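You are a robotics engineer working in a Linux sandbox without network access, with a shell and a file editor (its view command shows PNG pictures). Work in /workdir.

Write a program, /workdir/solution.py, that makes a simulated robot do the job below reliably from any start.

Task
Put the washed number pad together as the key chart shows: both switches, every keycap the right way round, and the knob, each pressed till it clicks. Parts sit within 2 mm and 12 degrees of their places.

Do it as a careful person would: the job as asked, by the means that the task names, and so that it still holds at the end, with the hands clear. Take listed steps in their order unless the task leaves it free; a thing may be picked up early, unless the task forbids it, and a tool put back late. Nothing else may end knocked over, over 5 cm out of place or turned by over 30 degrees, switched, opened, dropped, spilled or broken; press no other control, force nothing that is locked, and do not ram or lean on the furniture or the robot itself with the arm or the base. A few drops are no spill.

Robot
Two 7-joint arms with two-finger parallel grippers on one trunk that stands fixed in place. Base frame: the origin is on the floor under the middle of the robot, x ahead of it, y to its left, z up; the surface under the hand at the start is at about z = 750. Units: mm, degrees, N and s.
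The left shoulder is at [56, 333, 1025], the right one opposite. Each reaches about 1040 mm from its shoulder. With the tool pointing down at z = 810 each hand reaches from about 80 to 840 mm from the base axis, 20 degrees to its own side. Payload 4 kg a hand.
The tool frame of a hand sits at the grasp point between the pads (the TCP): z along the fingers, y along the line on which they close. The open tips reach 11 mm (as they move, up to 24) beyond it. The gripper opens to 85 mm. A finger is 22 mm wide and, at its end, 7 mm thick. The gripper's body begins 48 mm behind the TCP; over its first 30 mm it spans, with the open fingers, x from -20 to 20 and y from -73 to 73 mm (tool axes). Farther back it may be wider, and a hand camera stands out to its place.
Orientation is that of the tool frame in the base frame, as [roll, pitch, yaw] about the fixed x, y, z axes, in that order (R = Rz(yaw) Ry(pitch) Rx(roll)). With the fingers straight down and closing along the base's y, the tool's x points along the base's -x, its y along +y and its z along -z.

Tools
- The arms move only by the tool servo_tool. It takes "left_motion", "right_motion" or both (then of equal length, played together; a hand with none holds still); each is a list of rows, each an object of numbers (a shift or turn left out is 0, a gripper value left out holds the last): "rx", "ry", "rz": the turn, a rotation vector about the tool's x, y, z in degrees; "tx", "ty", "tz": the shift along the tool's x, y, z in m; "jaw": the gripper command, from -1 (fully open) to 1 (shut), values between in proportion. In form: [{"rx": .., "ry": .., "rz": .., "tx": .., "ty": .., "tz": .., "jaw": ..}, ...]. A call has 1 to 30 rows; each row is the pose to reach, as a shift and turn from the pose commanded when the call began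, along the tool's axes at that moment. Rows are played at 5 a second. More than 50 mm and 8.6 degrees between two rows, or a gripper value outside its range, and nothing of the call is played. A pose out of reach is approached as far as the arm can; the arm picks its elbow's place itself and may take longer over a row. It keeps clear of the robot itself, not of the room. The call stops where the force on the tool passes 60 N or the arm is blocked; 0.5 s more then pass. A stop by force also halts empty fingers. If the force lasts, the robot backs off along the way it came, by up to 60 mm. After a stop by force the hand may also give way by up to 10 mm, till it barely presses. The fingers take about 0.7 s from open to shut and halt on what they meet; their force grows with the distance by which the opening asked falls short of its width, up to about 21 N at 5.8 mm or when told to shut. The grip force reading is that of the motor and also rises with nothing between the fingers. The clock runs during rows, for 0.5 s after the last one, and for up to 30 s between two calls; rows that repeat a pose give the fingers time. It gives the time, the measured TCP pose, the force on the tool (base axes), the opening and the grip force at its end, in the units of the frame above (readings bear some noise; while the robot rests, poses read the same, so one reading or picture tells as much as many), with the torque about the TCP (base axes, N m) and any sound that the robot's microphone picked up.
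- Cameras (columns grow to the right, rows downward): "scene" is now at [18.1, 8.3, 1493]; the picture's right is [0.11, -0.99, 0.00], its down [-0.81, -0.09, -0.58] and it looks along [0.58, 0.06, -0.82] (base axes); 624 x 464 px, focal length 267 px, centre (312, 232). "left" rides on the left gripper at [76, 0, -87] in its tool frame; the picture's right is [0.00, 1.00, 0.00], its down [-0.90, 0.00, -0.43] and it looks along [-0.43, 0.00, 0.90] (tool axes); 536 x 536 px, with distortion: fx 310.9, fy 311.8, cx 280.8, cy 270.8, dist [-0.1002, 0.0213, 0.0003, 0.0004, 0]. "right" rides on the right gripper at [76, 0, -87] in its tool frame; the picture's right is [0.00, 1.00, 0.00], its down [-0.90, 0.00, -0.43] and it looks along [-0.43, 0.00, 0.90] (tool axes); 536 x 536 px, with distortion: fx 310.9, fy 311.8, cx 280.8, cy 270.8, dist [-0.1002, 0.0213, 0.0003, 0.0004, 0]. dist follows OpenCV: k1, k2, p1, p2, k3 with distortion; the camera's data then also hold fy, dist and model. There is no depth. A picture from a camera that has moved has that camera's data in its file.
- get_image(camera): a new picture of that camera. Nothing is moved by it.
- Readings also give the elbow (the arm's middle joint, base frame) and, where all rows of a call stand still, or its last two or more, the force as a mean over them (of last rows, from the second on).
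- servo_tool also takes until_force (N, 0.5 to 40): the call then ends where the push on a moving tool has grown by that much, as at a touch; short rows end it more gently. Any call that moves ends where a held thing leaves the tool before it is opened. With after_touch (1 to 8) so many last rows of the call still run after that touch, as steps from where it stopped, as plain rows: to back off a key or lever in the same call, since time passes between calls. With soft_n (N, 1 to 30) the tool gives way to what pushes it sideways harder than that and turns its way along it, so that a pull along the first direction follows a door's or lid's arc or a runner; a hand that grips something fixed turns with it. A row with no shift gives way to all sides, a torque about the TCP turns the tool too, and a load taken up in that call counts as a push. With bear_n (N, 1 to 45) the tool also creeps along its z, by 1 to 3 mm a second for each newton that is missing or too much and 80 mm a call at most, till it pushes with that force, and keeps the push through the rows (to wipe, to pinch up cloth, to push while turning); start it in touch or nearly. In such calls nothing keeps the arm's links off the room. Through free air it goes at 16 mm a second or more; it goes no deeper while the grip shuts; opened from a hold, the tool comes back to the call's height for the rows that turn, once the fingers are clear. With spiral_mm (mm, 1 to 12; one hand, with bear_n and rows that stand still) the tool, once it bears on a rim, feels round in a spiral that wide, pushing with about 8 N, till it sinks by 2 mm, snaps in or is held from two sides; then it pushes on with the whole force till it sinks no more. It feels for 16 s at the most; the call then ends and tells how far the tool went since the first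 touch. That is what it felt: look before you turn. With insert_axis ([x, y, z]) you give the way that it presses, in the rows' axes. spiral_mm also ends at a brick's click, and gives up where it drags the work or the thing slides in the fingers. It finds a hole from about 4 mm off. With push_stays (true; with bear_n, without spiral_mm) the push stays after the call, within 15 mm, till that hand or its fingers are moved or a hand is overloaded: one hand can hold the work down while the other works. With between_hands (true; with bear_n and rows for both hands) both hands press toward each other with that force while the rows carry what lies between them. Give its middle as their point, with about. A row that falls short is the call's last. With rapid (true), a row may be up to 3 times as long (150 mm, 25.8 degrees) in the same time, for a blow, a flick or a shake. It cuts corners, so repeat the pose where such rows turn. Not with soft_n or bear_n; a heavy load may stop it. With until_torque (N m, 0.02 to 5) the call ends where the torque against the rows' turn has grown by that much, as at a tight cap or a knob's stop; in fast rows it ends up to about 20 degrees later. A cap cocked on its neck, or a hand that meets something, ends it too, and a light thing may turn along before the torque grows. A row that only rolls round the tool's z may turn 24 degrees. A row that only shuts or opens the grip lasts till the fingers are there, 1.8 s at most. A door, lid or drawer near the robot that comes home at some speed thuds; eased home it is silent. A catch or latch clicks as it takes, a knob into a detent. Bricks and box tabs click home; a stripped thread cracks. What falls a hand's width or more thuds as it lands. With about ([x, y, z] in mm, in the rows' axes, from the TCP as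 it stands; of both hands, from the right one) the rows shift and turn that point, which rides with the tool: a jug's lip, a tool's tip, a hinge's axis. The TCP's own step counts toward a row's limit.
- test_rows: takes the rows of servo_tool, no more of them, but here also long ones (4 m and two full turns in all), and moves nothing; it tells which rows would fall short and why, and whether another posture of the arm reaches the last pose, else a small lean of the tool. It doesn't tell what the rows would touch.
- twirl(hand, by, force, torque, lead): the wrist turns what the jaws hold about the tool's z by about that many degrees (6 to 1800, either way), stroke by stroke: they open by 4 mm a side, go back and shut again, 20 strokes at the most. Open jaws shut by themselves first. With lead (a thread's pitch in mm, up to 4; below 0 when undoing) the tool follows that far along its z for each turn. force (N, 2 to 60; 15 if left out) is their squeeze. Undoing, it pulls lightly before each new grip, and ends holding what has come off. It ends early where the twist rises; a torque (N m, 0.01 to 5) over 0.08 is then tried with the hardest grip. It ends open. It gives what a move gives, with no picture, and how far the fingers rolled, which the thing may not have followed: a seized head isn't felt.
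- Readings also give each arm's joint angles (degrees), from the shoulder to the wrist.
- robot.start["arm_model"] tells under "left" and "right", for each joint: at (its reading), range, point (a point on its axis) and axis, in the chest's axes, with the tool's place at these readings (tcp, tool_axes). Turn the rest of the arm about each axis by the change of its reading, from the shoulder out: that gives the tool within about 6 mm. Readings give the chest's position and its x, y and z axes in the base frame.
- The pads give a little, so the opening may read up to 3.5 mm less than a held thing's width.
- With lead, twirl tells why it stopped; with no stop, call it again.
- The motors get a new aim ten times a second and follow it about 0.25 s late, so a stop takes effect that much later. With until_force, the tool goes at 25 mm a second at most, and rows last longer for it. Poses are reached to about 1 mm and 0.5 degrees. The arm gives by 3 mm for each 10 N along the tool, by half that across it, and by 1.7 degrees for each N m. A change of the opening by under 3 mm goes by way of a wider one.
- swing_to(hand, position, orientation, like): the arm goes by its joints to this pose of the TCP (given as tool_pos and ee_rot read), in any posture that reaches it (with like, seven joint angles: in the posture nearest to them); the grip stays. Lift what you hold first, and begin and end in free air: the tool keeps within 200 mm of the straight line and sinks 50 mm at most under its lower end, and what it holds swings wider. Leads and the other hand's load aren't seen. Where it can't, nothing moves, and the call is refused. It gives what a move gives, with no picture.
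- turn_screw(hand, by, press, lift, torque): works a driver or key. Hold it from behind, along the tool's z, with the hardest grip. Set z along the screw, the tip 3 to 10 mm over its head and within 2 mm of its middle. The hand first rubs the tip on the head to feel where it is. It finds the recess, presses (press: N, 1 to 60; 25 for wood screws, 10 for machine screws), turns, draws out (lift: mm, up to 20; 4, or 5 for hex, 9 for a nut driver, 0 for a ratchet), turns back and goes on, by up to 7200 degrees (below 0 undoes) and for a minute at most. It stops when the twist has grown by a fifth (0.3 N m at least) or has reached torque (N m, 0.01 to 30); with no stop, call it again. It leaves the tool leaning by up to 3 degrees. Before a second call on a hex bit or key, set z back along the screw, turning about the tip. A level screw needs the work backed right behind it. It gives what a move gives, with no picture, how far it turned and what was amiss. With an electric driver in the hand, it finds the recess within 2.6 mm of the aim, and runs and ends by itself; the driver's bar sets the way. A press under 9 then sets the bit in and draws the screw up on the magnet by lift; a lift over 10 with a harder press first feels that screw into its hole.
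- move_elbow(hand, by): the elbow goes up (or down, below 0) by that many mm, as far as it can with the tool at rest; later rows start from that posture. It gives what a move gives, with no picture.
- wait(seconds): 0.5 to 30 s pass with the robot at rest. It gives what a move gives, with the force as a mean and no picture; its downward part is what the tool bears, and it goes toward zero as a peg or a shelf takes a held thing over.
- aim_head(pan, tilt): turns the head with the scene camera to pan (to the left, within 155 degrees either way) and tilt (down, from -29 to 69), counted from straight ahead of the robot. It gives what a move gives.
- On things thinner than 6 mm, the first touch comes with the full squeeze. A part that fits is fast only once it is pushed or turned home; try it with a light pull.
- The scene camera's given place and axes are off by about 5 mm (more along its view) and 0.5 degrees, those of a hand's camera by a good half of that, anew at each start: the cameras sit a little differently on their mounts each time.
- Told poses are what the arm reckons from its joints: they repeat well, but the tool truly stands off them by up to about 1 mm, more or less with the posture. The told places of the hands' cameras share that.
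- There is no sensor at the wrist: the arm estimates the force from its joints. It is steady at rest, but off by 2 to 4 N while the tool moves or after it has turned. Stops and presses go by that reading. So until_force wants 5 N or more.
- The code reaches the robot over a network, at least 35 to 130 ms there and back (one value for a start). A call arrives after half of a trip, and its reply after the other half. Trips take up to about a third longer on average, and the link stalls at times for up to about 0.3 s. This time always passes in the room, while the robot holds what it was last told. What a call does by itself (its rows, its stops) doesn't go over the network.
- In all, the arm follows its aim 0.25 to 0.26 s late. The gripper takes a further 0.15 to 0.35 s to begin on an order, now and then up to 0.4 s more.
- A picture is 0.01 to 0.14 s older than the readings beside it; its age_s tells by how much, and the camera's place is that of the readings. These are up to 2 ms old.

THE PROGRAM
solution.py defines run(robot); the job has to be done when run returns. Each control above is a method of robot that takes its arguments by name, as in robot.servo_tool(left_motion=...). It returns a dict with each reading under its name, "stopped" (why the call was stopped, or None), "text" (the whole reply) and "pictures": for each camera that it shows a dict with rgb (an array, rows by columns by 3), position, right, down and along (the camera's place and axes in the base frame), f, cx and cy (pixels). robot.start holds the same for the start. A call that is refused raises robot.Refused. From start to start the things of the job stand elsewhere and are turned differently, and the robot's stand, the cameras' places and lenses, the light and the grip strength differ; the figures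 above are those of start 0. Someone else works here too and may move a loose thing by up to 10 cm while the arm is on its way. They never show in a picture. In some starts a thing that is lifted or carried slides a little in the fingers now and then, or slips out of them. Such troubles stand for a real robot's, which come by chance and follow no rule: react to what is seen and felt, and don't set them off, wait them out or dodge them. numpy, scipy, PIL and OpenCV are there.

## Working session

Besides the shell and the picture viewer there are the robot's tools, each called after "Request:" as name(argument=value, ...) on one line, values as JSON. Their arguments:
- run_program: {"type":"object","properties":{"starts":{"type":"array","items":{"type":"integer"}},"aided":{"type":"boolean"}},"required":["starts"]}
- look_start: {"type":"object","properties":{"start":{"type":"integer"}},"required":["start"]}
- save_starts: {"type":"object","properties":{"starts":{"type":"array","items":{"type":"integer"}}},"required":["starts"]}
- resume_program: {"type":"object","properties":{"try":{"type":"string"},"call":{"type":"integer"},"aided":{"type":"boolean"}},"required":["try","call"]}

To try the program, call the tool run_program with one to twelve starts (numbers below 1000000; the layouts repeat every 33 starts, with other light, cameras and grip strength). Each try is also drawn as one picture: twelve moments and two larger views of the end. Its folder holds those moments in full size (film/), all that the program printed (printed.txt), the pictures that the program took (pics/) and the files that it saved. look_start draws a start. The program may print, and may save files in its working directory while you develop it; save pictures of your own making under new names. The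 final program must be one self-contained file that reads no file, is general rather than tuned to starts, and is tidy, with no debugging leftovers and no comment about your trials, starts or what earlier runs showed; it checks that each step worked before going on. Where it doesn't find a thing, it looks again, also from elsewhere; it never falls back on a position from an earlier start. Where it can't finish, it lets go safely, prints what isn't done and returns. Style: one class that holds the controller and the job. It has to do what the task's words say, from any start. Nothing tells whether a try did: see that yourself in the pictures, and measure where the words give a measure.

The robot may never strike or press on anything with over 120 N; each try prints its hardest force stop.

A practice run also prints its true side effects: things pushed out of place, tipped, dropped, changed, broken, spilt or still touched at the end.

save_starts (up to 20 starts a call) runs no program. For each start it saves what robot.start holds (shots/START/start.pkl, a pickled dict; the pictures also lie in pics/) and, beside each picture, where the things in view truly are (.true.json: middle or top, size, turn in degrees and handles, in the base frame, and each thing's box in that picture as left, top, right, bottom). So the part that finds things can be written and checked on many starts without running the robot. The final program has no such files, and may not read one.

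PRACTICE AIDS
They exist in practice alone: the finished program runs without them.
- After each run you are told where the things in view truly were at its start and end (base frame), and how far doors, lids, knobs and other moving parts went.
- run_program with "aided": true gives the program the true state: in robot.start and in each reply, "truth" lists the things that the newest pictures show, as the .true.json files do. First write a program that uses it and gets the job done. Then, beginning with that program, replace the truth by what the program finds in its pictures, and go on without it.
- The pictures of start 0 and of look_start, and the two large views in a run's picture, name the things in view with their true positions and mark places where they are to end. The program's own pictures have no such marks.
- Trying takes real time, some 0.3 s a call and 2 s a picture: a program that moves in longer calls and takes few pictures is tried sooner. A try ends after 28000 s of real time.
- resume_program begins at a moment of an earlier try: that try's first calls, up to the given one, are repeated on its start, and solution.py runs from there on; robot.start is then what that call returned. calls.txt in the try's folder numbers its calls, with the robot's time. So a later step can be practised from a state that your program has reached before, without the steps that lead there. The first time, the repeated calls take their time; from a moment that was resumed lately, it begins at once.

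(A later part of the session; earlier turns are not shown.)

```bash
cd /workdir; cat src/p1_geom.py src/p2_fit.py
```

```text
"""Puts the number pad together: two switches, seventeen keycaps, one knob.

Lengths are in mm, angles in degrees, and poses are 4 x 4 matrices in the base frame.
"""
from functools import lru_cache
from itertools import product
from types import SimpleNamespace

import cv2
import numpy as np
from scipy.ndimage import map_coordinates
from scipy.optimize import minimize
from scipy.spatial.transform import Rotation

TABLE = 750.3           # height of the table
PLATE = 15.8            # height of the pad's plate over the table
PAD_SIZE = (92.0, 136.0)
PITCH = 19.05
CHART_SIZE = (240.0, 260.0)
CHART_SLOPE = 60.0

# The key chart: column and row of each key, counted from the back left.
CHART = {"Num": (0, 0), "/": (1, 0), "*": (2, 0), "-": (3, 0),
         "7": (0, 1), "8": (1, 1), "9": (2, 1), "+": (3, 1.5),
         "4": (0, 2), "5": (1, 2), "6": (2, 2),
         "1": (0, 3), "2": (1, 3), "3": (2, 3), "Enter": (3, 3.5),
         "0": (0.5, 4), ".": (2, 4)}
# Places on the plate, in the pad's frame: x to its right, y to its back.
SITES = {key: ((col - 1.5) * PITCH, 25.4 - row * PITCH) for key, (col, row) in CHART.items()}
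SITES["knob"] = (26.5, 52.1)

# The legends as pen strokes: pen width, then the strokes' points in tenths of a mm.
LEGENDS = {
    "0": (1.2, "0,52 -17,43 -22,14 -16,-14 0,-21 15,-13 21,14 17,42 0,52"),
    "1": (1.2, "-19,41 3,51 3,-20|-20,-20 24,-21"),
    "2": (1.2, "-21,38 -10,50 10,50 20,39 16,22 -14,-4 -23,-19 23,-20"),
    "3": (1.2, "-22,40 -9,51 11,49 20,37 8,18 -5,16|4,18 18,4 21,-7 10,-18 -11,-19 -24,-8"),
    "4": (1.2, "13,-22 14,52 4,49 -29,-3 27,-3"),
    "5": (1.2, "19,52 -18,52 -20,18 2,24 17,19 23,0 14,-16 -6,-20 -22,-9"),
    "6": (1.2, "18,43 9,50 -5,51 -19,41 -23,15 -17,-12 -6,-20 9,-19 19,-9 20,12 9,21 -4,20 -20,14"),
    "7": (1.2, "-24,51 23,50 -1,9 -9,-21"),
    "8": (1.2, "-6,17 -19,29 -18,45 0,52 18,45 19,30 7,17 -8,18 -22,3 -19,-15 0,-22 19,-15 22,3 7,18"),
    "9": (1.2, "-19,-12 -10,-19 5,-19 17,-9 21,15 16,42 6,50 -10,50 -21,40 -21,19 -10,10 3,11 19,18"),
    ".": (1.4, "0,3 -5,1 -7,-4 -5,-10 0,-12 5,-10 7,-4 5,1 0,3 0,-4"),
    "/": (1.4, "7,53 -7,-22"),
    "-": (1.4, "-23,17 23,17|-23,12 23,12"),
    "+": (1.6, "-30,21 30,21|0,51 0,-9"),
    "*": (1.3, "0,51 0,30|-17,38 0,31 17,38|-12,17 0,33 12,17"),
    "Num": (0.7, "-57,-4 -56,32 -31,-5 -30,30|-16,22 -16,-2 4,-2 3,22|19,-4 18,20 54,20 54,-4|36,18 36,-4"),
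    "Enter": (0.8, "-36,25 -57,26 -56,-2 -37,-3|-55,11 -40,11|-23,-4 -24,17 -6,17 -6,-3|7,25 9,-5"
                   "|35,-4 24,-1 20,16 34,18 37,9 22,5|50,-3 48,17 57,17"),
}


# ---------------------------------------------------------------- poses

def pose(shift=(0, 0, 0), turn=(0, 0, 0)):
    """A pose from a shift and a rotation vector."""
    m = np.eye(4)
    m[:3, :3] = cv2.Rodrigues(np.radians(np.asarray(turn, float)))[0]
    m[:3, 3] = shift
    return m


def flat(x, y, z, yaw=0.0):
    return pose((x, y, z), (0, 0, yaw))


def inv(m):
    out = np.eye(4)
    out[:3, :3] = m[:3, :3].T
    out[:3, 3] = -m[:3, :3].T @ m[:3, 3]
    return out


def apply(m, points):
    return np.asarray(points, float) @ m[:3, :3].T + m[:3, 3]


def turn_of(m):
    return Rotation.from_matrix(m[:3, :3]).as_rotvec(degrees=True)


def yaw_of(m):
    return float(np.degrees(np.arctan2(m[1, 0] - m[0, 1], m[0, 0] + m[1, 1])))


def lean_of(m):
    return float(np.degrees(np.arccos(np.clip(m[2, 2], -1, 1))))


def wrap(angle, period=360.0):
    return (angle + period / 2) % period - period / 2


def raised(m, dz):
    return pose((0, 0, dz)) @ m


def apart(a, b):
    """Level distance between two poses."""
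    return float(np.hypot(*(a[:2, 3] - b[:2, 3])))


DOWN = np.diag([-1.0, 1.0, -1.0, 1.0])     # fingers down, hand camera toward -x


def hand_pose(x, y, z, yaw=0.0, tilt=0.0):
    """Fingers down; yaw is the way the hand camera faces, and tilt leans the fingers that way."""
    return flat(x, y, z, yaw) @ DOWN @ pose(turn=(0, -tilt, 0))


# ---------------------------------------------------------------- shapes
# A solid is a list of faces, (corners, shade), in the order of painting. Faces of one shade
# have one colour, which is taken from the picture. A model is a list of solids.

def rect(w, d, z, x=0.0, y=0.0):
    return np.array([[x - w / 2, y - d / 2, z], [x + w / 2, y - d / 2, z],
                     [x + w / 2, y + d / 2, z], [x - w / 2, y + d / 2, z]])


def ring(r, z, n=24, x=0.0, y=0.0):
    a = (np.arange(n) + 0.5) * 2 * np.pi / n
    return np.stack([x + r * np.cos(a), y + r * np.sin(a), np.full(n, z)], 1)


def walls(low, high, shade, shades=4):
    n = len(low)
    return [(np.array([low[i], low[(i + 1) % n], high[(i + 1) % n], high[i]]), f"{shade}{i * shades // n}")
            for i in range(n)]


def subdivided(corners, step=12.0):
    """Long edges need points in between, as the lens bends them."""
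    return np.vstack([np.linspace(a, b, int(np.linalg.norm(b - a) // step) + 1, endpoint=False)
                      for a, b in zip(corners, np.roll(corners, -1, 0))])


def placed(solid, m):
    return [(apply(m, corners), shade) for corners, shade in solid]


def size_of(kind):
    if kind == "switch":
        return 15.2, 15.2, 15.1
    if kind == "knob":
        return 19.2, 19.2, 15.5
    return 18.1 + PITCH * (kind == "0"), 18.1 + PITCH * (kind in ("+", "Enter")), 10.2


@lru_cache(maxsize=None)
def legend(key, z):
    width, strokes = LEGENDS[key]
    ink = np.zeros((321, 321), np.uint8)
    for stroke in strokes.split("|"):
        points = np.array([p.split(",") for p in stroke.split()], np.int32)
        cv2.polylines(ink, [points * 2 + 160], False, 1, int(width * 20) - 2)
    outlines, nesting = cv2.findContours(ink, cv2.RETR_CCOMP, cv2.CHAIN_APPROX_NONE)
    faces = [(rect(9.7, 1.15, z, 0, -5.2), "ink")]
    for outline, (_, _, _, parent) in sorted(zip(outlines, nesting[0]), key=lambda o: o[1][3]):
        outline = cv2.approxPolyDP(outline, 1.5, True)
        if cv2.contourArea(outline, True) < 0:
            outline = outline[::-1]
        faces.append((np.c_[(outline[:, 0] - 160) / 20, np.full(len(outline), z)], "ink" if parent < 0 else "top"))
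    return faces


@lru_cache(maxsize=None)
def solid_of(kind, sunk=False):
    """A part, with its origin in the middle of its underside."""
    w, d, h = size_of(kind)
    if kind == "knob":
        rim, top = ring(w / 2, h - 0.8), ring(w / 2 - 1, h)
        return walls(ring(w / 2, 0), rim, "side", 6) + walls(rim, top, "rim", 6) + [(top, "top")]
    if kind == "switch":
        roof, slider = rect(11.6, 11.6, 10.3), rect(7.3, 6.1, 11.6)
        faces = [] if sunk else walls(rect(12.5, 12.5, 0), rect(13.6, 13.6, 5), "foot")
        faces += walls(rect(w, d, 5), rect(w, d, 5.8), "housing") + [(rect(w, d, 5.8), "roof")]
        faces += walls(rect(14.5, 14.5, 5.8), roof, "housing") + [(roof, "roof")]
        faces += walls(rect(7.3, 6.1, 10.3), slider, "stem", 1) + [(slider, "slider")]
        arms = ((4.2, 1.5), (1.5, 4.2))
        for arm in arms:
            faces += walls(rect(*arm, 11.6), rect(*arm, h), "stem", 1)
        return faces + [(rect(*arm, h), "slider") for arm in arms]
    top = rect(w - 2.8, d - 2.8, h)
    return walls(rect(w, d, 0), top, "side") + [(top, "top")] + legend(kind, h)


@lru_cache(maxsize=None)
def case_solid():
    """The pad's case, with its origin in the middle of the plate."""
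    w, d = PAD_SIZE[0] - 0.6, PAD_SIZE[1] - 0.8
    edge, top = rect(w, d, -1), rect(w - 2, d - 2, 0)
    faces = walls(rect(w, d, -PLATE), edge, "case", 2) + walls(edge, top, "bevel", 1) + [(top, "plate")]
    faces = [(subdivided(corners), shade) for corners, shade in faces]
    faces += [(rect(13.9, 13.9, 0, *SITES[key]), "hole") for key in CHART]
    faces += [(ring(1.2, 0, 12, x, 44), "lamp") for x in (-36, -29, -22)]
    return faces + [(rect(43, 10, 0, -18, 54.5), "skip")]


@lru_cache(maxsize=None)
def shaft_solid():
    nut, tip = ring(5.5, 1, 6), ring(2.95, 10, 16)
    faces = walls(ring(5.5, 0, 6), nut, "nut", 1) + [(nut, "nut")] + walls(ring(2.95, 1, 16), tip, "shaft", 2)
    return placed(faces + [(tip, "shaft")], flat(*SITES["knob"], 0))


@lru_cache(maxsize=None)
def chart_solid():
    """The key chart on its stand, with its origin in the middle of its lower edge."""
    w, h = CHART_SIZE
    faces = [(rect(w, h, 0, 0, h / 2), "paper"), (rect(141, 217, 0, -36, 120), "panel"),
             (rect(87, 118, 0, -51, 84), "digits"), (ring(15, 0, 12, 4, 200), "paper")]
    return placed(faces, pose(turn=(CHART_SLOPE, 0, 0)))


def tip_of(opening):
    """How far the fingertips reach beyond the TCP."""
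    return np.sqrt(57.15 ** 2 - (opening / 2 - 5.8) ** 2) - 32.75


# ---------------------------------------------------------------- fitting models to pictures

def lens_of(picture):
    return (picture["f"], picture.get("fy", picture["f"]), picture["cx"], picture["cy"],
            *picture.get("dist", np.zeros(5))[:4], *picture["rgb"].shape[:2])


def camera_of(picture):
    m = np.eye(4)
    u, _, v = np.linalg.svd(np.array([picture["right"], picture["down"], picture["along"]]).T)
    m[:3, :3], m[:3, 3] = u @ v, picture["position"]
    return m


def pixels(lens, points):
    """Where points, given in the camera's frame, show in its picture."""
    fx, fy, cx, cy, k1, k2, p1, p2 = lens[:8]
    depth = np.maximum(points[..., 2], 1.0)
    x, y = np.clip(points[..., 0] / depth, -3, 3), np.clip(points[..., 1] / depth, -3, 3)
    r = x * x + y * y
    k = 1 + k1 * r + k2 * r * r
    return np.stack([(x * k + 2 * p1 * x * y + p2 * (r + 2 * x * x)) * fx + cx,
                     (y * k + 2 * p2 * x * y + p1 * (r + 2 * y * y)) * fy + cy], -1)


@lru_cache(maxsize=None)
def rays(lens):
    fx, fy, cx, cy, *dist, rows, cols = lens
    grid = np.dstack(np.meshgrid(np.arange(cols), np.arange(rows))).astype(float).reshape(-1, 1, 2)
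    matrix = np.array([[fx, 0, cx], [0, fy, cy], [0, 0, 1]])
    plane = cv2.undistortPointsIter(grid, matrix, np.array(dist), None, None, (3, 20, 1e-9))
    return np.dstack([plane.reshape(rows, cols, 2), np.ones((rows, cols))]).astype(np.float32)


def sample(view, points, image=None):
    """The picture's values at a grid of points in the base frame."""
    at = pixels(view.lens, apply(inv(view.camera), points)).astype(np.float32)
    return cv2.remap(view.rgb if image is None else image, at[..., 0], at[..., 1], cv2.INTER_LINEAR)


def render(lens, model, seen, tile, fine):
    """Paints a model at the pose `seen` in the camera's frame.

    Gives the window of the picture, each shade's share of its pixels, and the shades' names.
    """
    eye = inv(seen)[:2, 3]
    order = model[:1] + sorted(model[1:], key=lambda s: -np.hypot(*(s[-1][0].mean(0)[:2] - eye)))
    faces = [face for solid in order for face in solid]
    at = pixels(lens, apply(seen, np.vstack([corners for corners, _ in faces])))
    full = np.array(lens[:7:-1])
    low, high = np.clip(at.min(0) - 5, 0, full - 1).astype(int), np.clip(at.max(0) + 6, 0, full).astype(int)
    w, h = np.clip(-((low - high) // tile), 1, full // tile) * tile
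    low = np.clip((low + high - (w, h)) // 2, 0, full - (w, h))
    at = np.round(((at - low + 0.5) * fine - 0.5) * 16).astype(np.int32)
    canvas, shades, first = np.zeros((h * fine, w * fine), np.uint8), {"ground": 0, "skip": 1}, 0
    for corners, shade in faces:
        outline = at[first:first + len(corners)]
        first += len(corners)
        if cv2.contourArea(outline, True) < 0:
            cv2.fillPoly(canvas, [outline], shades.setdefault(shade, len(shades)), cv2.LINE_8, 4)
    n = len(shades)
    bins = np.arange(h * w, dtype=np.int32).reshape(h, 1, w, 1) * n + canvas.reshape(h, fine, w, fine)
    share = np.bincount(bins.ravel(), minlength=h * w * n).reshape(h, w, n).astype(np.float32) / fine ** 2
    return np.s_[low[1]:low[1] + h, low[0]:low[0] + w], share, list(shades)


def tiled(image, tile):
    h, w = image.shape[:2]
    return image.reshape(h // tile, tile, w // tile, tile, -1).swapaxes(1, 2).reshape(h * w // tile ** 2, tile ** 2, -1)


def coloured(share, colours, tile):
    h, w = share.shape[:2]
    return (tiled(share, tile) @ colours).reshape(h // tile, w // tile, tile, tile, 3).swapaxes(1, 2).reshape(h, w, 3)


def colours_of(share, image, weight, tile):
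    """The colour of each shade, overall and tile by tile, so that shadows do no harm."""
    a = tiled(share, tile)
    weighted = (a * tiled(weight, tile)).swapaxes(1, 2)
    normal, moment, eye = weighted @ a, weighted @ tiled(image, tile), np.eye(a.shape[2])
    overall = np.linalg.solve(normal.sum(0) + 0.1 * eye, moment.sum(0) + 0.1 * image.mean((0, 1)))
    return overall, np.linalg.solve(normal + 0.5 * eye, moment + 0.5 * overall).astype(np.float32)


def fit(view, model, guess, slack, blurs=(2, 1.5, 1, 0, 0, 0), tile=16, fine=6, level=8.0):
    """Moves a model till it looks like the picture.

    slack: how far the guess may be off, along and about its own axes. level: the height in the
    model at which most of its edges are. Gives the pose, the shades' colours, the share of the
    model that is in view, and the misfit: the share of the picture's edges left unexplained.
    """
    step, prior = np.zeros(6), 1 / np.square(np.maximum(slack, 1e-3))
    for blur in blurs:
        seen = inv(view.camera) @ guess @ pose(step[:3], step[3:])
        window, share, shades = render(view.lens, model, seen, tile, fine)
        image = cv2.GaussianBlur(view.rgb[window], (0, 0), blur) if blur else view.rgb[window]
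        share = cv2.GaussianBlur(share, (0, 0), np.hypot(blur, 0.8))
        free = view.free[window] * np.clip(1 - 10 * share[..., 1], 0, 1)
        error = image - coloured(share, colours_of(share, image, free, tile)[1], tile)
        weight = free / (1 + cv2.GaussianBlur((error ** 2).mean(2) * free, (0, 0), 1.5) / 18 ** 2)
        overall, colours = colours_of(share, image, weight, tile)
        error = image - coloured(share, colours, tile)
        ray, eye = rays(view.lens)[window], inv(seen)[:3, 3]
        way = ray @ seen[:3, :3]
        middle = apply(seen, (0, 0, level))[2]
        depth = np.clip((level - eye[2]) / np.minimum(way[..., 2:], -0.01), middle - 60, middle + 60)
        if seen[2, 2] > -0.4:
            depth[:] = middle
        point, slope = eye + way * depth, 0
        for axis in (0, 1):
            flow = (seen[axis, :3] - ray[..., axis:axis + 1] * seen[2, :3]) * view.lens[axis] / np.maximum(depth, 20)
            flow = np.dstack([flow, np.radians(np.cross(point, flow))]).astype(np.float32)
            slope = slope - coloured(np.gradient(share, axis=1 - axis), colours, tile)[..., None] * flow[:, :, None]
        weighted = (slope * weight[..., None, None]).reshape(-1, 6).T.astype(float) / 30 ** 2
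        step += np.linalg.solve(weighted @ slope.reshape(-1, 6) + np.diag(prior), weighted @ error.ravel() - prior * step)
    body = 1 - share[..., 0]
    near = cv2.dilate(body, np.ones((5, 5))) * free
    plain = image - coloured(share[..., :1] * 0 + 1, colours_of(share[..., :1] * 0 + 1, image, near, tile)[1], tile)
    misfit = ((error ** 2).sum(2) * near).sum() / (((plain ** 2).sum(2) * near).sum() + 1e-6) if near.sum() > 20 else 1.0
    return SimpleNamespace(pose=guess @ pose(step[:3], step[3:]), misfit=float(misfit), colours=dict(zip(shades, overall)),
                           shown=float((body * view.free[window]).sum() / (body.sum() + 1e-6)),
                           dbg=(image, image - error, free))
```

```bash
cd /workdir; cat src/p3_see.py src/p4_arm.py dev/wrap.py dev/cur.py dev/ed.py build.sh
```

```text
# ---------------------------------------------------------------- finding things in pictures

NOMINAL_MOUNT = pose((76.5, 0, -87), (0, -25.5, 0)) @ flat(0, 0, 0, 90)
# The outline of an open finger as the hand camera sees it, in the tool's frame.
FINGER_EDGES = np.array([[(-11, 42.86, -24), (-11, 42.86, 5)], [(-6, 42.72, 11), (7, 42.72, 11)],
                         [(9.7, 43.5, 9.25), (9.7, 49, 9.25)], [(11, 49.08, 7), (11, 49.08, 2)],
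                         [(-11.2, 46, -25.8), (-11.2, 43.5, -25.8)]])
CLOTH, PAPER, DARK = (230, 85, 35), (150, 140, 130), (50, 50, 55)


def mount_of(pictures):
    """Where a hand camera truly sits on its tool, and how plainly the open fingers showed it."""
    lens = lens_of(pictures[0])
    grey = np.max([cv2.cvtColor(p["rgb"], cv2.COLOR_RGB2GRAY) for p in pictures], 0).astype(np.float32)
    grey = np.minimum(grey / np.median(grey[:300]), 1)
    lines = np.linspace(FINGER_EDGES[:, 0], FINGER_EDGES[:, 1], 10, axis=1)
    lines = np.stack([lines, (lines * (1, -1, 1))[:, ::-1]], 1)

    def dullness(shift, image, blur):
        at = pixels(lens, apply(inv(NOMINAL_MOUNT), lines[:5 if blur < 3 else 3] - shift))
        along = np.gradient(at, axis=2)
        across = along[..., ::-1] * (blur, -blur) / np.linalg.norm(along, axis=3, keepdims=True)
        inner, outer = (map_coordinates(image, side.reshape(-1, 2).T[::-1], order=1)
                        for side in (at - across, at + across))
        return (inner - outer).mean()

    shift = np.zeros(3)
    for blur in (9, 4, 2, 0.8):
        options = {"initial_simplex": shift + np.eye(4, 3) * blur / 3, "xatol": 0.01}
        found = minimize(dullness, shift, (cv2.GaussianBlur(grey, (0, 0), blur), blur), "Nelder-Mead", options=options)
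        shift = found.x
    return pose(shift) @ NOMINAL_MOUNT, -found.fun


def view_of(picture, tool=None, mount=None, opening=0.0):
    """A picture with its camera's true place, and with the hand's own fingers masked."""
    lens, free = lens_of(picture), np.ones(picture["rgb"].shape[:2], np.float32)
    if tool is not None:
        w, tip = opening / 2, tip_of(opening)
        finger = [(x, w + y, tip + z) for x in (-12, 12) for y, z in ((-1, 0), (9, 0), (-1, -60), (48, -42))]
        body = [(x, y, -52) for x in (-20, 20) for y in (0, 75)]
        for points in (finger, body):
            for side in (1, -1):
                at = pixels(lens, apply(inv(mount), np.array(points) * (1, side, 1)))
                cv2.fillConvexPoly(free, cv2.convexHull(np.vstack([at, at + (0, 300)]).astype(np.int32)), 0)
    camera = camera_of(picture) if tool is None else tool @ mount
    return SimpleNamespace(rgb=picture["rgb"].astype(np.float32), lens=lens, camera=camera, free=free)


def grid(xs, ys, z=0.0):
    x, y = np.meshgrid(xs, ys)
    return np.stack([x, y, np.full(x.shape, z)], -1)


def patch(middle, reach, step):
    steps = np.arange(-round(reach / step), round(reach / step) + 1) * step
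    return grid(steps, steps) + middle


def peaks(score, least, size):
    """Rows and columns of the local maxima, the highest first."""
    at = np.argwhere((score > least) & (score >= cv2.dilate(score, np.ones((size, size)))))
    return sorted(map(tuple, at), key=lambda i: -score[i])


def likeliest(view, points, colours, z, yaws):
    """The level poses at which the picture is most like these coloured points."""
    places = grid(np.arange(300, 1000, 10), np.arange(-700, 700, 10), z)
    image = cv2.GaussianBlur(view.rgb, (0, 0), 1.5)
    colours = colours - colours.mean(0)
    scores = []
    for yaw in yaws:
        seen = sample(view, places.reshape(-1, 1, 3) + apply(flat(0, 0, 0, yaw), points), image)
        seen -= seen.mean(1, keepdims=True)
        spread = np.sqrt(((seen ** 2).mean((1, 2)) + 100) * (colours ** 2).mean())
        scores.append(((seen * colours).mean((1, 2)) / spread).reshape(places.shape[:2]))
    best = np.argmax(scores, 0)
    return [(flat(*places[i], yaws[best[i]]), scores[best[i]][i]) for i in peaks(np.max(scores, 0), 0.5, 15)[:4]]


def find_chart(view):
    points = grid(np.arange(-114, 120, 19), np.arange(18, 260, 19)).reshape(-1, 3)
    x, y = points[:, :2].T
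    panel = (abs(x + 36) < 70) & (abs(y - 120) < 108) & ~((abs(x + 51) < 40) & (abs(y - 84) < 59))
    points, colours = apply(pose(turn=(CHART_SLOPE, 0, 0)), points), np.where(panel[:, None], DARK, PAPER)
    before = grid(np.arange(-114, 120, 19), [-15])[0]
    found = likeliest(view, np.vstack([points, before]), np.vstack([colours, [CLOTH] * len(before)]),
                      TABLE, range(-135, -44, 15))
    if found and found[0][1] > 0.65:
        return fit(view, [chart_solid()], found[0][0], (15, 15, 0, 0, 0, 10), (3, 3, 2, 2, 1, 1, 0), 32, 2, 100).pose
    return None


def find_pads(view):
    """Poses where the pad may be, the likeliest first."""
    inside = grid(np.linspace(-36, 36, 5), np.linspace(-58, 58, 7)).reshape(-1, 3)
    around = subdivided(rect(PAD_SIZE[0] + 28, PAD_SIZE[1] + 28, -PLATE / 2), 20)
    colours = np.array([(85, 80, 90)] * len(inside) + [CLOTH] * len(around))
    found = likeliest(view, np.vstack([inside, around]), colours, TABLE + PLATE, range(-170, 0, 10))
    return [place for place, _ in found]


def oddness(view, points):
    """How much a grid of points 1 mm apart stands out from the cloth, and where that can be told."""
    image = np.clip(sample(view, points), 0, 255).astype(np.uint8)
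    shown = sample(view, points, view.free) > 0.99
    red, _, blue = np.moveaxis(image.astype(np.float32), 2, 0)
    cloth = (shown & (red > 50) & (red > np.where(red > 240, 1.2, 1.6) * blue)).astype(np.float32)
    filling = cv2.blur(image * cloth[..., None], (71, 71)) + 1e-3 * np.array(CLOTH)
    filling /= cv2.blur(cloth, (71, 71))[..., None] + 1e-3
    ground = cv2.medianBlur(np.where(cloth[..., None] > 0, image, filling).astype(np.uint8), 51).astype(np.float32)
    darker = 0.8 - red / (ground[..., 0] + 1)
    paler = (blue + 10) / (red + 10) - np.maximum((ground[..., 2] + 10) / (ground[..., 0] + 10), 0.5)
    return np.minimum(np.maximum(darker, 0) + np.maximum(paler, 0), 0.4), shown


def disc(width):
    return cv2.getStructuringElement(cv2.MORPH_ELLIPSE, (width, width))


def spots(odd, shown):
    """Rows and columns of the patches that are about as large as a part."""
    filled = cv2.morphologyEx(cv2.GaussianBlur(odd, (0, 0), 1), cv2.MORPH_CLOSE, disc(9))
    thick = cv2.morphologyEx(filled, cv2.MORPH_OPEN, disc(11))
    small = thick - cv2.dilate(cv2.morphologyEx(thick, cv2.MORPH_OPEN, disc(37)), disc(17))
    score = cv2.GaussianBlur(np.maximum(small, 0), (0, 0), 7)
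    whole = cv2.erode(shown.astype(np.uint8), disc(25))
    return [i for i in peaks(score, 0.05, 17) if whole[i]]


SPOT = np.hypot(*np.mgrid[-14:15, -14:15]) < 14.3     # the middle of a keycap, in half mm
SHADING = np.linalg.qr(np.array([np.prod((np.argwhere(SPOT) - 14.0) ** powers, 1) for powers in
                                 ((0, 0), (1, 0), (0, 1), (2, 0), (1, 1), (0, 2))]).T)[0].astype(np.float32)
LEGEND_YAWS = range(0, 360, 10)


def centred(rows, noise=0.0):
    """Takes smooth shading out of rows of SPOT's pixels, and scales them to length one."""
    rows = rows - rows @ SHADING @ SHADING.T
    return rows / np.sqrt((rows ** 2).sum(1, keepdims=True) + rows.shape[1] * noise ** 2 + 1e-9)


@lru_cache(maxsize=None)
def legend_prints(key, blur):
    """A legend at every yaw, as it looks through a blur given in tenths of a mm."""
    prints = []
    for yaw in LEGEND_YAWS:
        ink = np.zeros((145, 145), np.float32)
        for corners, shade in placed(legend(key, 0), flat(7.2, 7.2, 0, yaw)):
            cv2.fillPoly(ink, [np.round(corners[:, :2] * 10).astype(np.int32)], float(shade == "ink"))
        prints.append(cv2.GaussianBlur(ink, (0, 0), blur)[2::5, 2::5][SPOT])
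    return centred(np.array(prints)) * (-1 if key in "0123456789." else 1)


def read_legend(view, face, keys, reach=8):
    """Tries legends near the origin of the plane `face`: (likeness, key, the cap's pose), best first."""
    image = sample(view, apply(face, patch((0, 0, 0), reach + 7, 0.5)))[..., :2].mean(2)
    windows = np.lib.stride_tricks.sliding_window_view(image, SPOT.shape)[:, :, SPOT]
    rows = centred(windows.reshape(-1, SPOT.sum()), 2.5)
    blur = max(3, round(np.linalg.norm((view.camera - face)[:3, 3]) / view.lens[0] * 8))
    found = []
    for key in keys:
        likeness = (rows @ legend_prints(key, blur).T).reshape(*windows.shape[:2], -1)
        y, x, turn = np.unravel_index(likeness.argmax(), likeness.shape)
        found.append((float(likeness.max()), key,
                      face @ flat(x / 2 - reach, y / 2 - reach, -size_of(key)[2], LEGEND_YAWS[turn])))
    return sorted(found, key=lambda f: -f[0])


def fit_part(view, kind, guess, slack=(4, 4, 0, 0, 0, 15), blurs=(2, 1.5, 1, 0, 0)):
    part = fit(view, [solid_of(kind)], guess, slack, blurs)
    part.kind = kind
    return part


def upright_part(view, x, y):
    """The part that stands upright on the table near this place, or None."""
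    caps = []
    for likeness, key, guess in read_legend(view, flat(x, y, TABLE + size_of("1")[2]), CHART)[:6]:
        if likeness > 0.65 and (not caps or likeness > caps[0].likeness - 0.1):
            caps.append(fit_part(view, key, guess))
            caps[-1].likeness = likeness
    caps = [cap for cap in caps if cap.colours["top"][2] > 0.6 * cap.colours["top"][0]]
    cap = min(caps, key=lambda c: c.misfit - c.likeness, default=None)
    if cap and cap.misfit < 0.3:
        return cap
    blurs = (4, 3, 3, 2, 2, 1, 1, 0)
    switch = min((fit_part(view, "switch", flat(x, y, TABLE, yaw), blurs=blurs) for yaw in (0, 30, 60)),
                 key=lambda s: s.misfit)
    switch = min((fit_part(view, "switch", switch.pose @ flat(0, 0, 0, yaw)) for yaw in (0, 90)),
                 key=lambda s: s.misfit)
    red = {shade: colour[0] - colour[2] / 2 for shade, colour in switch.colours.items()}
    if switch.misfit < 0.55 and red["roof"] < 0.6 * min(red["ground"], red["slider"]):
        return switch
    knob = fit_part(view, "knob", flat(x, y, TABLE), (4, 4, 0, 0, 0, 0), blurs)
    if knob.misfit < 0.25 and knob.colours["top"][2] > 0.8 * knob.colours["top"][0] and not cap:
        return knob
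    return cap if cap and cap.misfit < 0.5 and cap.likeness > 0.85 else None


# ---------------------------------------------------------------- what an arm can do

HANDS = {"left": 1, "right": -1}
SHOULDER = np.array([60.0, 330.0, 1025.0])
UPPER_ARM, FOREARM, WRIST = 421.0, 314.0, 309.5
FINGERTIP = 24.3        # how far nearly shut fingers reach beyond the TCP
TILTS = (0, 8, -8, 15, -15, 22, -22, 30, -30)
# The hand above its fingers as balls: x, y, z in the tool's frame, and radius.
HAND_BALLS = np.array([(0, 40, -58, 24), (0, -40, -58, 24), (0, 0, -100, 40), (80, 0, -100, 20), (-45, 0, -115, 18),
                       (56, 30, -152, 20), (56, -30, -152, 20), (0, 0, -150, 42), (0, 0, -200, 45),
                       (0, 0, -255, 50), (0, 0, -310, 62)], float)


def posture(hand, tool):
    """With the elbow up: the wrist's roll from its stop, and the margin left to the arm's limits."""
    span = apply(tool, (0, 0, -WRIST)) - SHOULDER * (1, HANDS[hand], 1)
    length = np.linalg.norm(span)
    out = span / length
    up = np.array([0, 0, 1]) - out[2] * out
    along = np.clip((FOREARM ** 2 - UPPER_ARM ** 2 + length ** 2) / (2 * length * FOREARM), -1, 1)
    to_elbow = np.sqrt(1 - along ** 2) * up / np.linalg.norm(up) - along * out
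    elbow_out = (span + FOREARM * to_elbow)[:2] @ span[:2] / np.linalg.norm(span[:2])
    to_elbow = to_elbow @ tool[:3, :3]
    roll = np.degrees(np.arctan2(HANDS[hand] * to_elbow[1], to_elbow[0])) % 360
    bend = np.degrees(np.arccos(-to_elbow[2]))
    return roll, min(718 - length, elbow_out - 30, roll - 10, 335 - roll, bend - 18, 112 - bend)


def between(hand, start, goal, shares):
    """Tool poses on the straight way, turning the way that the wrist allows."""
    def parts(tool):
        upright = tool @ DOWN
        yaw = yaw_of(upright)
        return np.r_[tool[:3, 3], turn_of(upright @ flat(0, 0, 0, -yaw)), yaw]

    a, b = parts(start), parts(goal)
    rolled = HANDS[hand] * (posture(hand, goal)[0] - posture(hand, start)[0])
    b[6] = a[6] + rolled + wrap(b[6] - a[6] - rolled)
    return [pose(p[:3], p[3:6]) @ flat(0, 0, 0, p[6]) @ DOWN for p in a + np.outer(shares, b - a)]


def fingers_at(place, yaw, tilt, inset):
    """The tool's pose with its lowest fingertip corner level with `place`.

    Leaning fingers are moved by up to `inset`, so that this corner comes nearer to the place.
    """
    shift = np.clip(tilt / 12, -1, 1) * inset
    rise = (11 - abs(shift)) * abs(np.sin(np.radians(tilt)))
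    return hand_pose(*(place + (0, 0, rise)), yaw, tilt) @ pose((-shift, 0, -FINGERTIP))


def lowest_tip(tool):
    return apply(tool, rect(22, 0, FINGERTIP))[:, 2].min()


def gap_to(points, place, size):
    """Level distances from points to a rectangle."""
    beyond = abs(apply(inv(place), points)[..., :2]) - np.array(size[:2]) / 2
    return np.linalg.norm(np.maximum(beyond, 0), axis=-1) + np.minimum(beyond.max(-1), 0)


import pickle, traceback
def six(m): return np.r_[m[:3,3],turn_of(m)]
_LOG=[]; _N=[0]; _JOB=[None]
def NOTE(*a):
    open('say.txt','a').write(f'{_N[0]} p{len(_LOG)-1} '+' '.join(str(np.round(x,2).tolist()) if isinstance(x,(np.ndarray,float)) else str(x) for x in a)+'\n')
def KEEP(**k): _LOG[-1].update(k)
import time as _t
_T0=_t.time()
class Spy:
    def __init__(s,r): s.r=r; s.start=r.start; s.Refused=r.Refused; s.st=dict(r.start)
    def __getattr__(s,n):
        def f(**k):
            if _N[0]>1100 or len(_LOG)>220 or _t.time()-_T0>1800: raise RuntimeError('practice cap')
            _N[0]+=1; o=getattr(s.r,n)(**k); j=_JOB[0]
            if n=='get_image':
                c=k['camera']; p=dict(o['pictures'][c])
                _LOG.append(dict(pic=p,cam=c,tag=str(_N[0]),truth=o.get('truth'),st={a:b for a,b in s.st.items() if a not in('pictures','arm_model')},mount=j.mounts.get(c),pad=j.pad,chart=j.chart,done=list(j.done)))
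            else:
                s.st.update(o); h=j.hand
                x=[l[:150] for l in o['text'].split('\n') if not l.startswith(('left_','right_','chest','head','time_s','left joints','right joints'))]
                x=[l for l in x if 'by as much as was asked' not in l and not l.startswith('stops so far')]
                open('moves.txt','a').write(f"{_N[0]} {o['time_s']} {h} {o[h+'_tool_pos']} {o[h+'_ee_rot']} F{o[h+'_wrist_force']} w{o[h+'_width']} {o[h+'_joint angles']}\n")
                if x or np.linalg.norm(o[h+'_wrist_force'])>9: NOTE('   >',*x,o[h+'_wrist_force'])
            return o
        return f
def run(robot):
    job=_JOB[0]=NumberPadJob(Spy(robot))
    try: (EXPERIMENT(job) if 'EXPERIMENT' in globals() else job.run())
    except Exception: NOTE(traceback.format_exc()); print(traceback.format_exc()[-600:])
    NOTE('wall',_t.time()-_T0)
    pickle.dump(_LOG,open('log.pkl','wb'))
import glob,pickle,json,sys,time
NOTE=print
for _f in sorted(glob.glob('/workdir/src/p[0-9]*.py')): exec(compile(open(_f).read(),_f,'exec'))
np.set_printoptions(precision=2,suppress=True,linewidth=170)
from geo import mosaic,gam
def six(m): return np.r_[m[:3,3],turn_of(m)]
def start(i): return pickle.load(open(f'/workdir/shots/{i}/start.pkl','rb'))
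def truth(i):
    d={}
    for f in glob.glob(f'/workdir/shots/{i}/pics/*.true.json'):
        j=json.load(open(f))
        for t in (j if isinstance(j,list) else j.get('things',j)): d[t['name']+str(t['centre'])]=t
    return list(d.values())
def tool_from(st,h):
    m=np.eye(4); m[:3,:3]=Rotation.from_euler('xyz', st[h+'_ee_rot'], degrees=True).as_matrix(); m[:3,3]=st[h+'_tool_pos']; return m
def log(r): return pickle.load(open(glob.glob(f'/workdir/runs/{r}*/log.pkl')[0],'rb'))
MOUNT0=np.array([[-0.0002478761856125295, -0.9001890405517655, -0.43549928797632786, 77.62077116183063], [0.9999949000783099, -0.0016097995969408141, 0.0027583260555242785, 0.5342363456543576], [-0.0031840814637036402, -0.4354963832407218, 0.9001848486891361, -89.7501353979754], [0.0, 0.0, 0.0, 1.0]])
def hview(p,st,h,mount):
    w=st[h+'_width']/2; t=tip_of(2*w); free=np.ones((536,536),np.float32); L=lens_of(p)
    for g in (1,-1):
        P=[(x,g*y,z) for x in(-12,12) for y,z in((w-1,t),(w+9,t),(w-1,t-60),(w+45,t-45))]
        cv2.fillConvexPoly(free,cv2.convexHull(pixels(L,apply(inv(mount),P)).astype(np.int32)),0)
    free[390:]=0
    return SimpleNamespace(rgb=p['rgb'].astype(np.float32),lens=L,camera=tool_from(st,h)@mount,free=free)
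def sview(p): return SimpleNamespace(rgb=p['rgb'].astype(np.float32),lens=lens_of(p),camera=camera_of(p),free=np.ones(p['rgb'].shape[:2],np.float32))
NAMES=dict(zip('lock divide times minus plus enter zero one two three four five six seven eight nine loose dot point'.split(),['Num','/','*','-','+','Enter']+list('0123456789')+['switch','.','.']))
def kind_of(t): return NAMES.get(t['name'].split()[0],'knob' if 'knob' in t['name'] else None)
def sub(f,a,b,n=1):
    p='/workdir/src/'+[x for x in __import__('os').listdir('/workdir/src') if x.startswith(f)][0]; s=open(p).read()
    assert s.count(a)==n,(s.count(a),a); open(p,'w').write(s.replace(a,b))
def span(f,a,b,new):
    p='/workdir/src/'+[x for x in __import__('os').listdir('/workdir/src') if x.startswith(f)][0]; s=open(p).read()
    assert s.count(a)==1,(s.count(a),a); i=s.index(a); j=s.index(b,i+1) if b else len(s); open(p,'w').write(s[:i]+new+s[j:])
#!/bin/bash
cd /workdir; cat src/p[0-9]*.py dev/wrap.py $1 > solution.py; python3 -m pyflakes solution.py 2>/dev/null | grep -v redefinition; python3 -c "import solution"
```

```bash
cd /workdir; cat runs/012_start0/say.txt | cut -c1-230
```

```text
12 p4 mount left [77.08, 0.65, -90.46] 0.21 4
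21 p8 mount right [76.38, 0.47, -86.56] 0.21 4
21 p8 pad [587.9, 47.34, 769.97, 0.0, -0.0, -87.15] 0.1 1.0
21 p8 loose [('-', 598.0, 183.0, -80), ('/', 649.0, 170.0, -57), (None, 518.0, 350.0, 0), (None, 787.0, 153.0, 0), (None, 772.0, 210.0, 0), (None, 700.0, 323.0, 0), (None, 693.0, 245.0, 0), (None, 701.0, 348.0, 0), (None, 689.0, 1
24 p9 grip switch right [533.46, -84.74, 781.6, 0.0, 0.0, 1.46] True 6.29 0.46
29 p9 shut [-0.63, -0.27, -0.6, 0.5, -0.3, 0.06] 11.8
32 p10 held switch [0.01, -0.23] 1.04 [0.05, 0.2, 0.0, 3.31, 0.0, -0.0] 1.04 0.5 Enter [-3.0, -3.0, -90.0] 11.8
32 p10 pad [584.92, 45.59, 766.42, 0.0, 0.0, -87.47] 0.11 0.91
36 p10 in [-0.45, 0.64, -0.61, -0.2, -0.0, 0.17]
37 p10    > the right tool went since the first touch: [-4.2, -0.8, -3.7] heard: snap stopped in row 3 (right hand): it sank and bears again, or is held from two sides; the commanded pose is now the measured one [0.7, 0.3, 0.3]
37 p10 release [0.64, -4.08, -4.37, -1.1, -1.4, -0.11] 11.5
43 p11 grip switch right [642.01, -41.6, 781.6, 0.0, 0.0, -71.0] True 6.58 0.14
48 p11 shut [-0.41, 0.27, 0.0, 0.1, -0.2, -0.1] 12.6
51 p12 held switch [0.29, 0.03] 0.04 [-0.27, 0.03, -0.0, 0.0, 4.58, -0.0] 0.13 0.59 + [-2.0, 0.0, 90.0] 12.6
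51 p12 pad [584.57, 45.35, 766.48, 0.0, 0.0, -87.14] 0.1 0.96
55 p12 in [0.2, 0.44, -1.97, 0.0, -0.1, 0.04]
55 p12 release [0.2, 0.44, -1.97, 0.0, -0.1, 0.04] 12.6
61 p12    > heard: snap [-0.7, -0.1, 1.2]
61 p12 pressed [-0.47, 0.4, 0.88, 0.0, -0.1, -0.0] True
65 p13 grip 4 right [420.0, 195.58, 778.6, 0.0, 0.0, -82.27] True 5.22 0.13
70 p13 shut [0.57, -0.33, -0.1, -0.3, -0.0, 0.03] 16.3
73 p14 held 4 [-0.18, -0.12] 0.12 [0.48, -0.12, 0.0, 0.0, -3.59, -0.0] 0.29 0.84 4 [0.0, 0.0, 0.0] 16.3
73 p14 pad [584.57, 45.4, 766.14, 0.0, 0.0, -87.12] 0.18 0.53
76 p14 release [-0.49, 0.32, 13.36, 0.3, -0.0, -0.08] 16.3
78 p15 sits 4 0.83 4 [1.0, -0.5, 0.0]
83 p15    > heard: snap [0.5, -0.5, 0.3]
83 p15 pressed [0.39, 0.07, 0.24, 0.1, 0.2, -0.0] True
86 p16 grip 6 right [457.97, 168.48, 778.6, -0.0, -0.0, -165.17] True 5.22 0.06
91 p16 shut [0.08, -0.21, -0.1, -0.1, 0.5, 0.23] 16.3
94 p17 held 6 [0.43, -0.12] 0.36 [2.16, -0.12, 0.0, 0.0, -9.81, -0.0] 0.52 0.89 6 [0.5, -0.0, 0.0] 16.3
94 p17 pad [584.63, 45.11, 766.25, 0.0, 0.0, -87.16] 0.1 0.84
97 p17 release [-0.41, 0.03, 12.55, -0.2, 0.1, 0.36] 16.3
99 p18 sits 6 0.85 6 [0.5, 0.0, 0.0]
104 p18    > heard: snap [-3.1, -0.3, 1.7]
104 p18 pressed [0.45, 1.51, 0.35, -0.3, -0.1, 0.1] True
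107 p19 grip 2 right [498.28, 166.92, 778.6, 0.0, 0.0, -37.55] True 5.24 0.07
112 p19 shut [0.44, -0.37, -0.9, -0.2, 0.1, -0.25] 15.9
115 p20 held 2 [-0.05, -0.22] 0.13 [-0.02, -1.18, 0.0, -5.7, -0.0, -0.0] 0.24 0.84 2 [0.0, -0.5, 0.0] 15.9
115 p20 pad [584.6, 45.08, 766.51, 0.0, 0.0, -87.06] 0.11 0.9
118 p20 release [-0.59, -0.04, 12.49, -0.1, -0.1, 0.26] 15.9
120 p21 sits 2 0.89 2 [0.0, -0.5, 0.0]
125 p21    > heard: snap [-0.1, -0.5, 2.1]
125 p21 pressed [0.52, -0.41, 0.81, 0.2, 0.2, -0.0] True
128 p22 grip 7 right [419.98, 134.25, 778.6, 0.0, 0.0, -76.83] True 5.27 0.12
133 p22 shut [0.21, -0.24, -0.2, -0.4, -0.0, 0.07] 16.3
136 p23 held 7 [-0.05, 0.01] 0.15 [0.59, 0.04, 0.0, -0.0, -3.26, 0.0] 0.26 0.82 7 [0.0, 0.0, 0.0] 16.3
136 p23 pad [584.44, 45.23, 766.2, 0.0, 0.0, -87.02] 0.14 0.53
139 p23 release [-0.07, -0.43, 12.9, 0.1, -0.0, -0.18] 16.3
141 p24 sits 7 0.81 7 [0.5, 0.0, 0.0]
146 p24    > heard: snap [-1.0, -1.0, -0.2]
146 p24 pressed [-0.1, 0.1, 0.2, -0.1, 0.0, -0.0] True
149 p25 grip 0 right [438.89, 62.47, 778.6, -0.0, -0.0, -151.53] True 5.54 0.08
154 p25 shut [-0.03, -0.97, -0.8, 0.4, -0.0, -0.03] 15.9
157 p26 held 0 [-0.73, -0.05] 0.57 [-0.82, -0.05, 0.0, -0.0, 0.21, 0.0] 0.48 0.9 0 [-1.0, -0.0, 0.0] 15.9
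157 p26 pad [584.25, 45.21, 765.59, 0.0, 0.0, -87.21] 0.08 0.93
160 p26 release [-1.12, -0.61, 12.52, 0.0, -0.1, -0.09] 15.9
162 p27 sits 0 0.83 0 [-0.5, -0.5, 0.0]
167 p27    > heard: snap [-0.6, 0.3, 1.0]
167 p27 pressed [0.07, -0.21, -0.21, 0.0, 0.3, -0.0] True
170 p28 grip 9 right [486.16, -39.06, 778.6, -0.0, -0.0, -170.78] True 5.34 0.03
175 p28 shut [-0.22, -0.91, 0.5, -0.1, 0.2, 0.02] 16.3
178 p29 held 9 [0.33, -0.36] 0.37 [1.52, -0.35, 0.0, 0.0, -6.84, -0.0] 0.34 0.89 9 [-0.0, -0.5, 0.0] 16.3
178 p29 pad [584.3, 45.36, 766.1, -0.0, 0.0, -87.21] 0.07 0.84
181 p29 release [-0.35, -0.44, 13.8, 0.4, -0.0, 0.21] 16.3
183 p30 sits 9 0.85 9 [1.0, 0.0, 0.0]
188 p30    > heard: snap [0.1, -1.6, 0.3]
188 p30 pressed [0.52, 0.62, 0.1, -0.5, 0.3, 0.0] True
192 p31 grip * right [435.51, -22.6, 778.6, 0.0, 0.0, 115.32] True 5.55 0.04
197 p31 shut [0.04, -0.08, 0.3, 0.3, 0.2, 0.02] 16.3
201 p32 held * [0.62, -0.12] 0.18 [0.93, -0.12, 0.0, 0.0, -3.03, -0.0] 0.15 0.93 * [0.5, 0.0, 0.0] 16.3
201 p32 pad [584.46, 45.12, 766.08, -0.0, 0.0, -87.16] 0.07 0.85
204 p32 release [-0.22, -0.11, 13.83, -0.1, -0.1, 0.26] 16.3
206 p33 sits * 0.9 * [0.5, 0.0, 0.0]
211 p33    > heard: snap [0.4, 0.6, 2.0]
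211 p33 pressed [0.93, 0.15, -0.02, -0.4, 0.2, 0.0] True
214 p34 grip 1 right [425.39, -70.67, 778.6, 0.0, 0.0, -40.73] True 5.81 0.04
219 p34 shut [-0.25, -0.74, -0.1, -0.1, 0.1, 0.17] 16.3
222 p35 held 1 [-0.37, -0.62] 0.13 [-0.31, -1.4, 0.0, -3.23, -0.0, -0.0] 0.23 0.79 1 [-0.5, -1.0, 0.0] 16.3
222 p35 pad [584.44, 45.23, 766.5, -0.0, 0.0, -87.05] 0.07 0.91
225 p35 release [0.81, -0.4, 12.5, 0.3, 0.3, -0.15] 16.3
227 p36 sits 1 0.85 1 [0.0, -0.5, 0.0]
232 p36    > heard: snap [0.2, 0.5, -0.4]
232 p36 pressed [0.14, -0.06, 0.4, 0.0, -0.2, 0.0] True
235 p37 grip Enter right [472.99, -254.59, 778.6, 0.0, 0.0, -29.43] True 6.24 0.1
240 p37 shut [-0.34, -0.17, 0.2, 0.1, -0.2, -0.23] 16.3
243 p38 held Enter [0.01, -0.5] 0.15 [0.0, -0.46, -0.0, 0.48, -0.0, 0.0] 0.15 0.93 Enter [-0.0, -0.5, 0.0] 16.3
243 p38 pad [584.46, 45.45, 766.37, -0.0, 0.0, -87.16] 0.08 0.94
246 p38 release [0.15, 0.54, 13.43, 0.1, -0.3, 0.06] 16.3
248 p39 sits Enter 0.89 Enter [0.5, -0.5, 0.0]
253 p39    > heard: snap [-1.1, 0.4, -0.4]
253 p39 pressed [0.98, -0.49, 0.57, 0.2, 0.1, -0.0] True
258 p40 grip - left [596.33, 182.23, 778.6, -0.0, -0.0, -169.96] True 5.21 0.05
263 p40 shut [0.32, -0.21, 0.1, -0.1, -0.1, -0.16] 16.3
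266 p41 held - [-0.23, -0.69] 0.12 [-0.22, -1.16, 0.0, -3.39, -0.0, -0.0] 0.17 0.9 - [0.0, -1.0, 0.0] 16.3
266 p41 pad [584.97, 45.49, 766.55, -0.0, 0.0, -87.0] 0.11 0.63
269 p41 release [-1.35, -0.33, 13.06, -0.4, 0.5, 0.1] 16.3
271 p42 sits - 0.96 - [0.5, -1.0, 0.0]
276 p42    > heard: snap [0.1, -0.5, -0.3]
276 p42 pressed [0.17, 0.09, -0.15, -0.2, 0.3, 0.0] True
279 p43 grip / left [648.42, 168.85, 778.6, 0.0, 0.0, 123.23] True 5.26 0.02
284 p43 shut [-0.33, 0.4, -0.1, 0.4, 0.1, -0.07] 16.3
287 p44 held / [-1.02, 0.07] 0.27 [-2.18, 0.11, 0.0, 0.0, 8.21, 0.0] 0.25 0.94 / [-1.0, -0.0, 0.0] 16.3
287 p44 pad [585.11, 45.07, 766.3, -0.0, 0.0, -86.85] 0.08 0.83
290 p44 release [0.3, 0.22, 13.0, -0.1, -0.1, 0.25] 16.3
292 p45 sits / 0.86 / [-0.5, 0.0, -10.0]
297 p45    > heard: snap [0.1, -1.2, -0.5]
297 p45 pressed [0.02, -0.65, -0.2, 0.4, 0.2, -0.0] True
300 p46 grip Num left [629.22, 228.8, 778.6, 0.0, 0.0, 60.06] True 5.28 0.05
305 p46 shut [-0.7, 0.19, -0.3, -0.2, -0.3, -0.14] 16.3
308 p47 held Num [0.21, -0.43] 0.13 [0.21, -0.61, 0.0, -1.31, 0.0, 0.0] 0.14 0.87 Num [0.0, -0.5, 0.0] 16.3
308 p47 pad [584.97, 45.36, 766.38, -0.0, 0.0, -87.11] 0.08 0.64
311 p47 release [-0.61, 0.51, 13.23, 0.3, 0.2, 0.01] 16.3
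313 p48 sits Num 0.96 Num [0.5, -1.0, 0.0]
318 p48 pressed [0.06, 0.78, -1.42, 0.1, -0.1, -0.0] False
322 p48 pressed [0.5, 0.01, -1.42, 0.1, -0.0, -0.0] False
323 p48 SETBACK no click
326 p49 grip 3 left [567.42, 253.69, 778.6, 0.0, 0.0, 104.56] True 5.5 0.05
331 p49 shut [0.5, -0.36, 0.0, 0.3, -0.2, 0.06] 16.6
334 p50 held 3 [-0.55, -0.5] 0.19 [-0.52, -2.25, 0.0, -9.7, -0.0, -0.0] 0.83 0.8 3 [-0.5, -1.0, 0.0] 16.6
334 p50 pad [585.11, 45.22, 767.45, -0.0, 0.0, -86.94] 0.13 0.88
337 p50 release [-0.26, -0.28, 13.64, 0.3, -0.1, -0.26] 16.6
339 p51 sits 3 0.89 3 [-0.0, -0.5, 0.0]
344 p51    > heard: snap [-1.3, 0.1, 2.5]
344 p51 pressed [0.78, 0.15, 0.85, -0.1, 0.1, -0.0] True
347 p52 grip 8 left [495.4, 291.87, 778.6, -0.0, -0.0, -95.75] True 6.01 0.08
352 p52 shut [-0.09, 0.81, -0.2, -0.4, -0.1, 0.05] 16.3
356 p53 held 8 [-0.25, 0.19] 0.18 [-0.86, 0.18, 0.0, -0.0, 3.42, -0.0] 0.25 0.85 8 [-0.5, 0.0, 0.0] 16.3
356 p53 pad [585.25, 45.15, 766.61, -0.0, 0.0, -86.91] 0.08 0.82
359 p53 release [0.08, -0.2, 12.9, -0.4, -0.2, 0.31] 16.3
361 p54 sits 8 0.86 8 [-0.5, 0.0, 0.0]
366 p54    > heard: snap [-1.3, 0.6, 2.1]
366 p54 pressed [0.01, -0.22, 0.11, 0.2, -0.2, -0.0] True
369 p55 grip . left [463.58, 332.91, 778.6, 0.0, 0.0, 110.55] True 6.6 0.04
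374 p55 shut [-0.42, -0.28, -0.3, -0.2, 0.3, -0.35] 16.3
377 p56 held . [-0.04, 0.16] 0.1 [-0.17, 0.17, 0.0, -0.0, 0.78, -0.0] 0.11 0.84 . [-0.5, 0.0, 0.0] 16.3
377 p56 pad [585.54, 45.0, 766.94, -0.0, 0.0, -86.86] 0.09 0.75
380 p56 release [-0.34, 0.1, 13.06, 0.1, 0.3, -0.24] 16.3
382 p57 sits . 0.92 . [-0.5, -0.5, 0.0]
387 p57    > heard: snap [0.0, 0.1, 0.5]
387 p57 pressed [0.2, -0.05, 0.54, -0.0, -0.3, -0.0] True
391 p58 grip 5 left [587.31, -57.75, 779.09, -5.52, -6.69, -78.95] True 14.2 0.11
396 p58 shut [-0.08, 0.1, -0.8, -0.14, 0.4, -0.28] 16.3
399 p59 held 5 [0.1, -0.12] 0.11 [-0.06, -0.11, -0.0, -0.0, 0.93, 0.0] 0.11 0.81 5 [0.5, 0.0, 0.0] 16.3
399 p59 pad [584.77, 45.35, 766.69, -0.0, 0.0, -86.96] 0.27 0.77
402 p59 release [0.24, 0.11, 12.91, -0.39, -0.0, 0.3] 16.3
404 p60 sits 5 0.85 5 [1.0, -0.5, 0.0]
409 p60 pressed [0.46, 1.63, 1.03, -0.32, 0.5, -0.13] False
413 p60 pressed [1.02, 0.96, 1.16, -0.53, 0.4, -0.22] False
414 p60 SETBACK no click
418 p61 SETBACK not where it was seen
419 p61 SETBACK no free way for the arm
420 p61 SETBACK no free way for the arm
421 p61 SETBACK no free way for the arm
421 p61 SETBACK no free way for the arm
421 p61 SETBACK no free way for the arm
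421 p61 SETBACK no free way for the arm
421 p61 SETBACK no free way for the arm
421 p61 SETBACK no free way for the arm
538 p116 SETBACK no free way for the arm
614 p151 SETBACK not found
618 p152 SETBACK not where it was seen
633 p159 grip knob left [519.32, 342.31, 778.6, 0.0, 0.0, 33.04] True 5.94 0.08
638 p159 shut [0.11, 0.06, 0.0, 0.2, -0.1, -0.16] 18.9
641 p160 held knob [0.12, -0.08] 0.12 [0.15, -0.09, 0.0, 0.22, 0.11, 0.0] 0.12 0.5 4 [3.0, 2.5, 120.0] 18.9
641 p160 pad [585.12, 44.75, 766.85, -0.0, 0.0, -86.95] 0.13 0.92
645 p160 in [-0.1, -0.17, 4.25, -0.17, -0.1, -0.05]
645 p160 release [-0.1, -0.17, 4.25, -0.17, -0.1, -0.05] 18.9
647 p160    > heard: pop [2.1, -0.4, -0.3]
651 p160    > heard: snap [-0.1, 0.3, 1.7]
651 p160 pressed [-0.33, 0.07, -1.25, -0.3, -0.2, -0.0] True
654 p160 wall 1289.95
```

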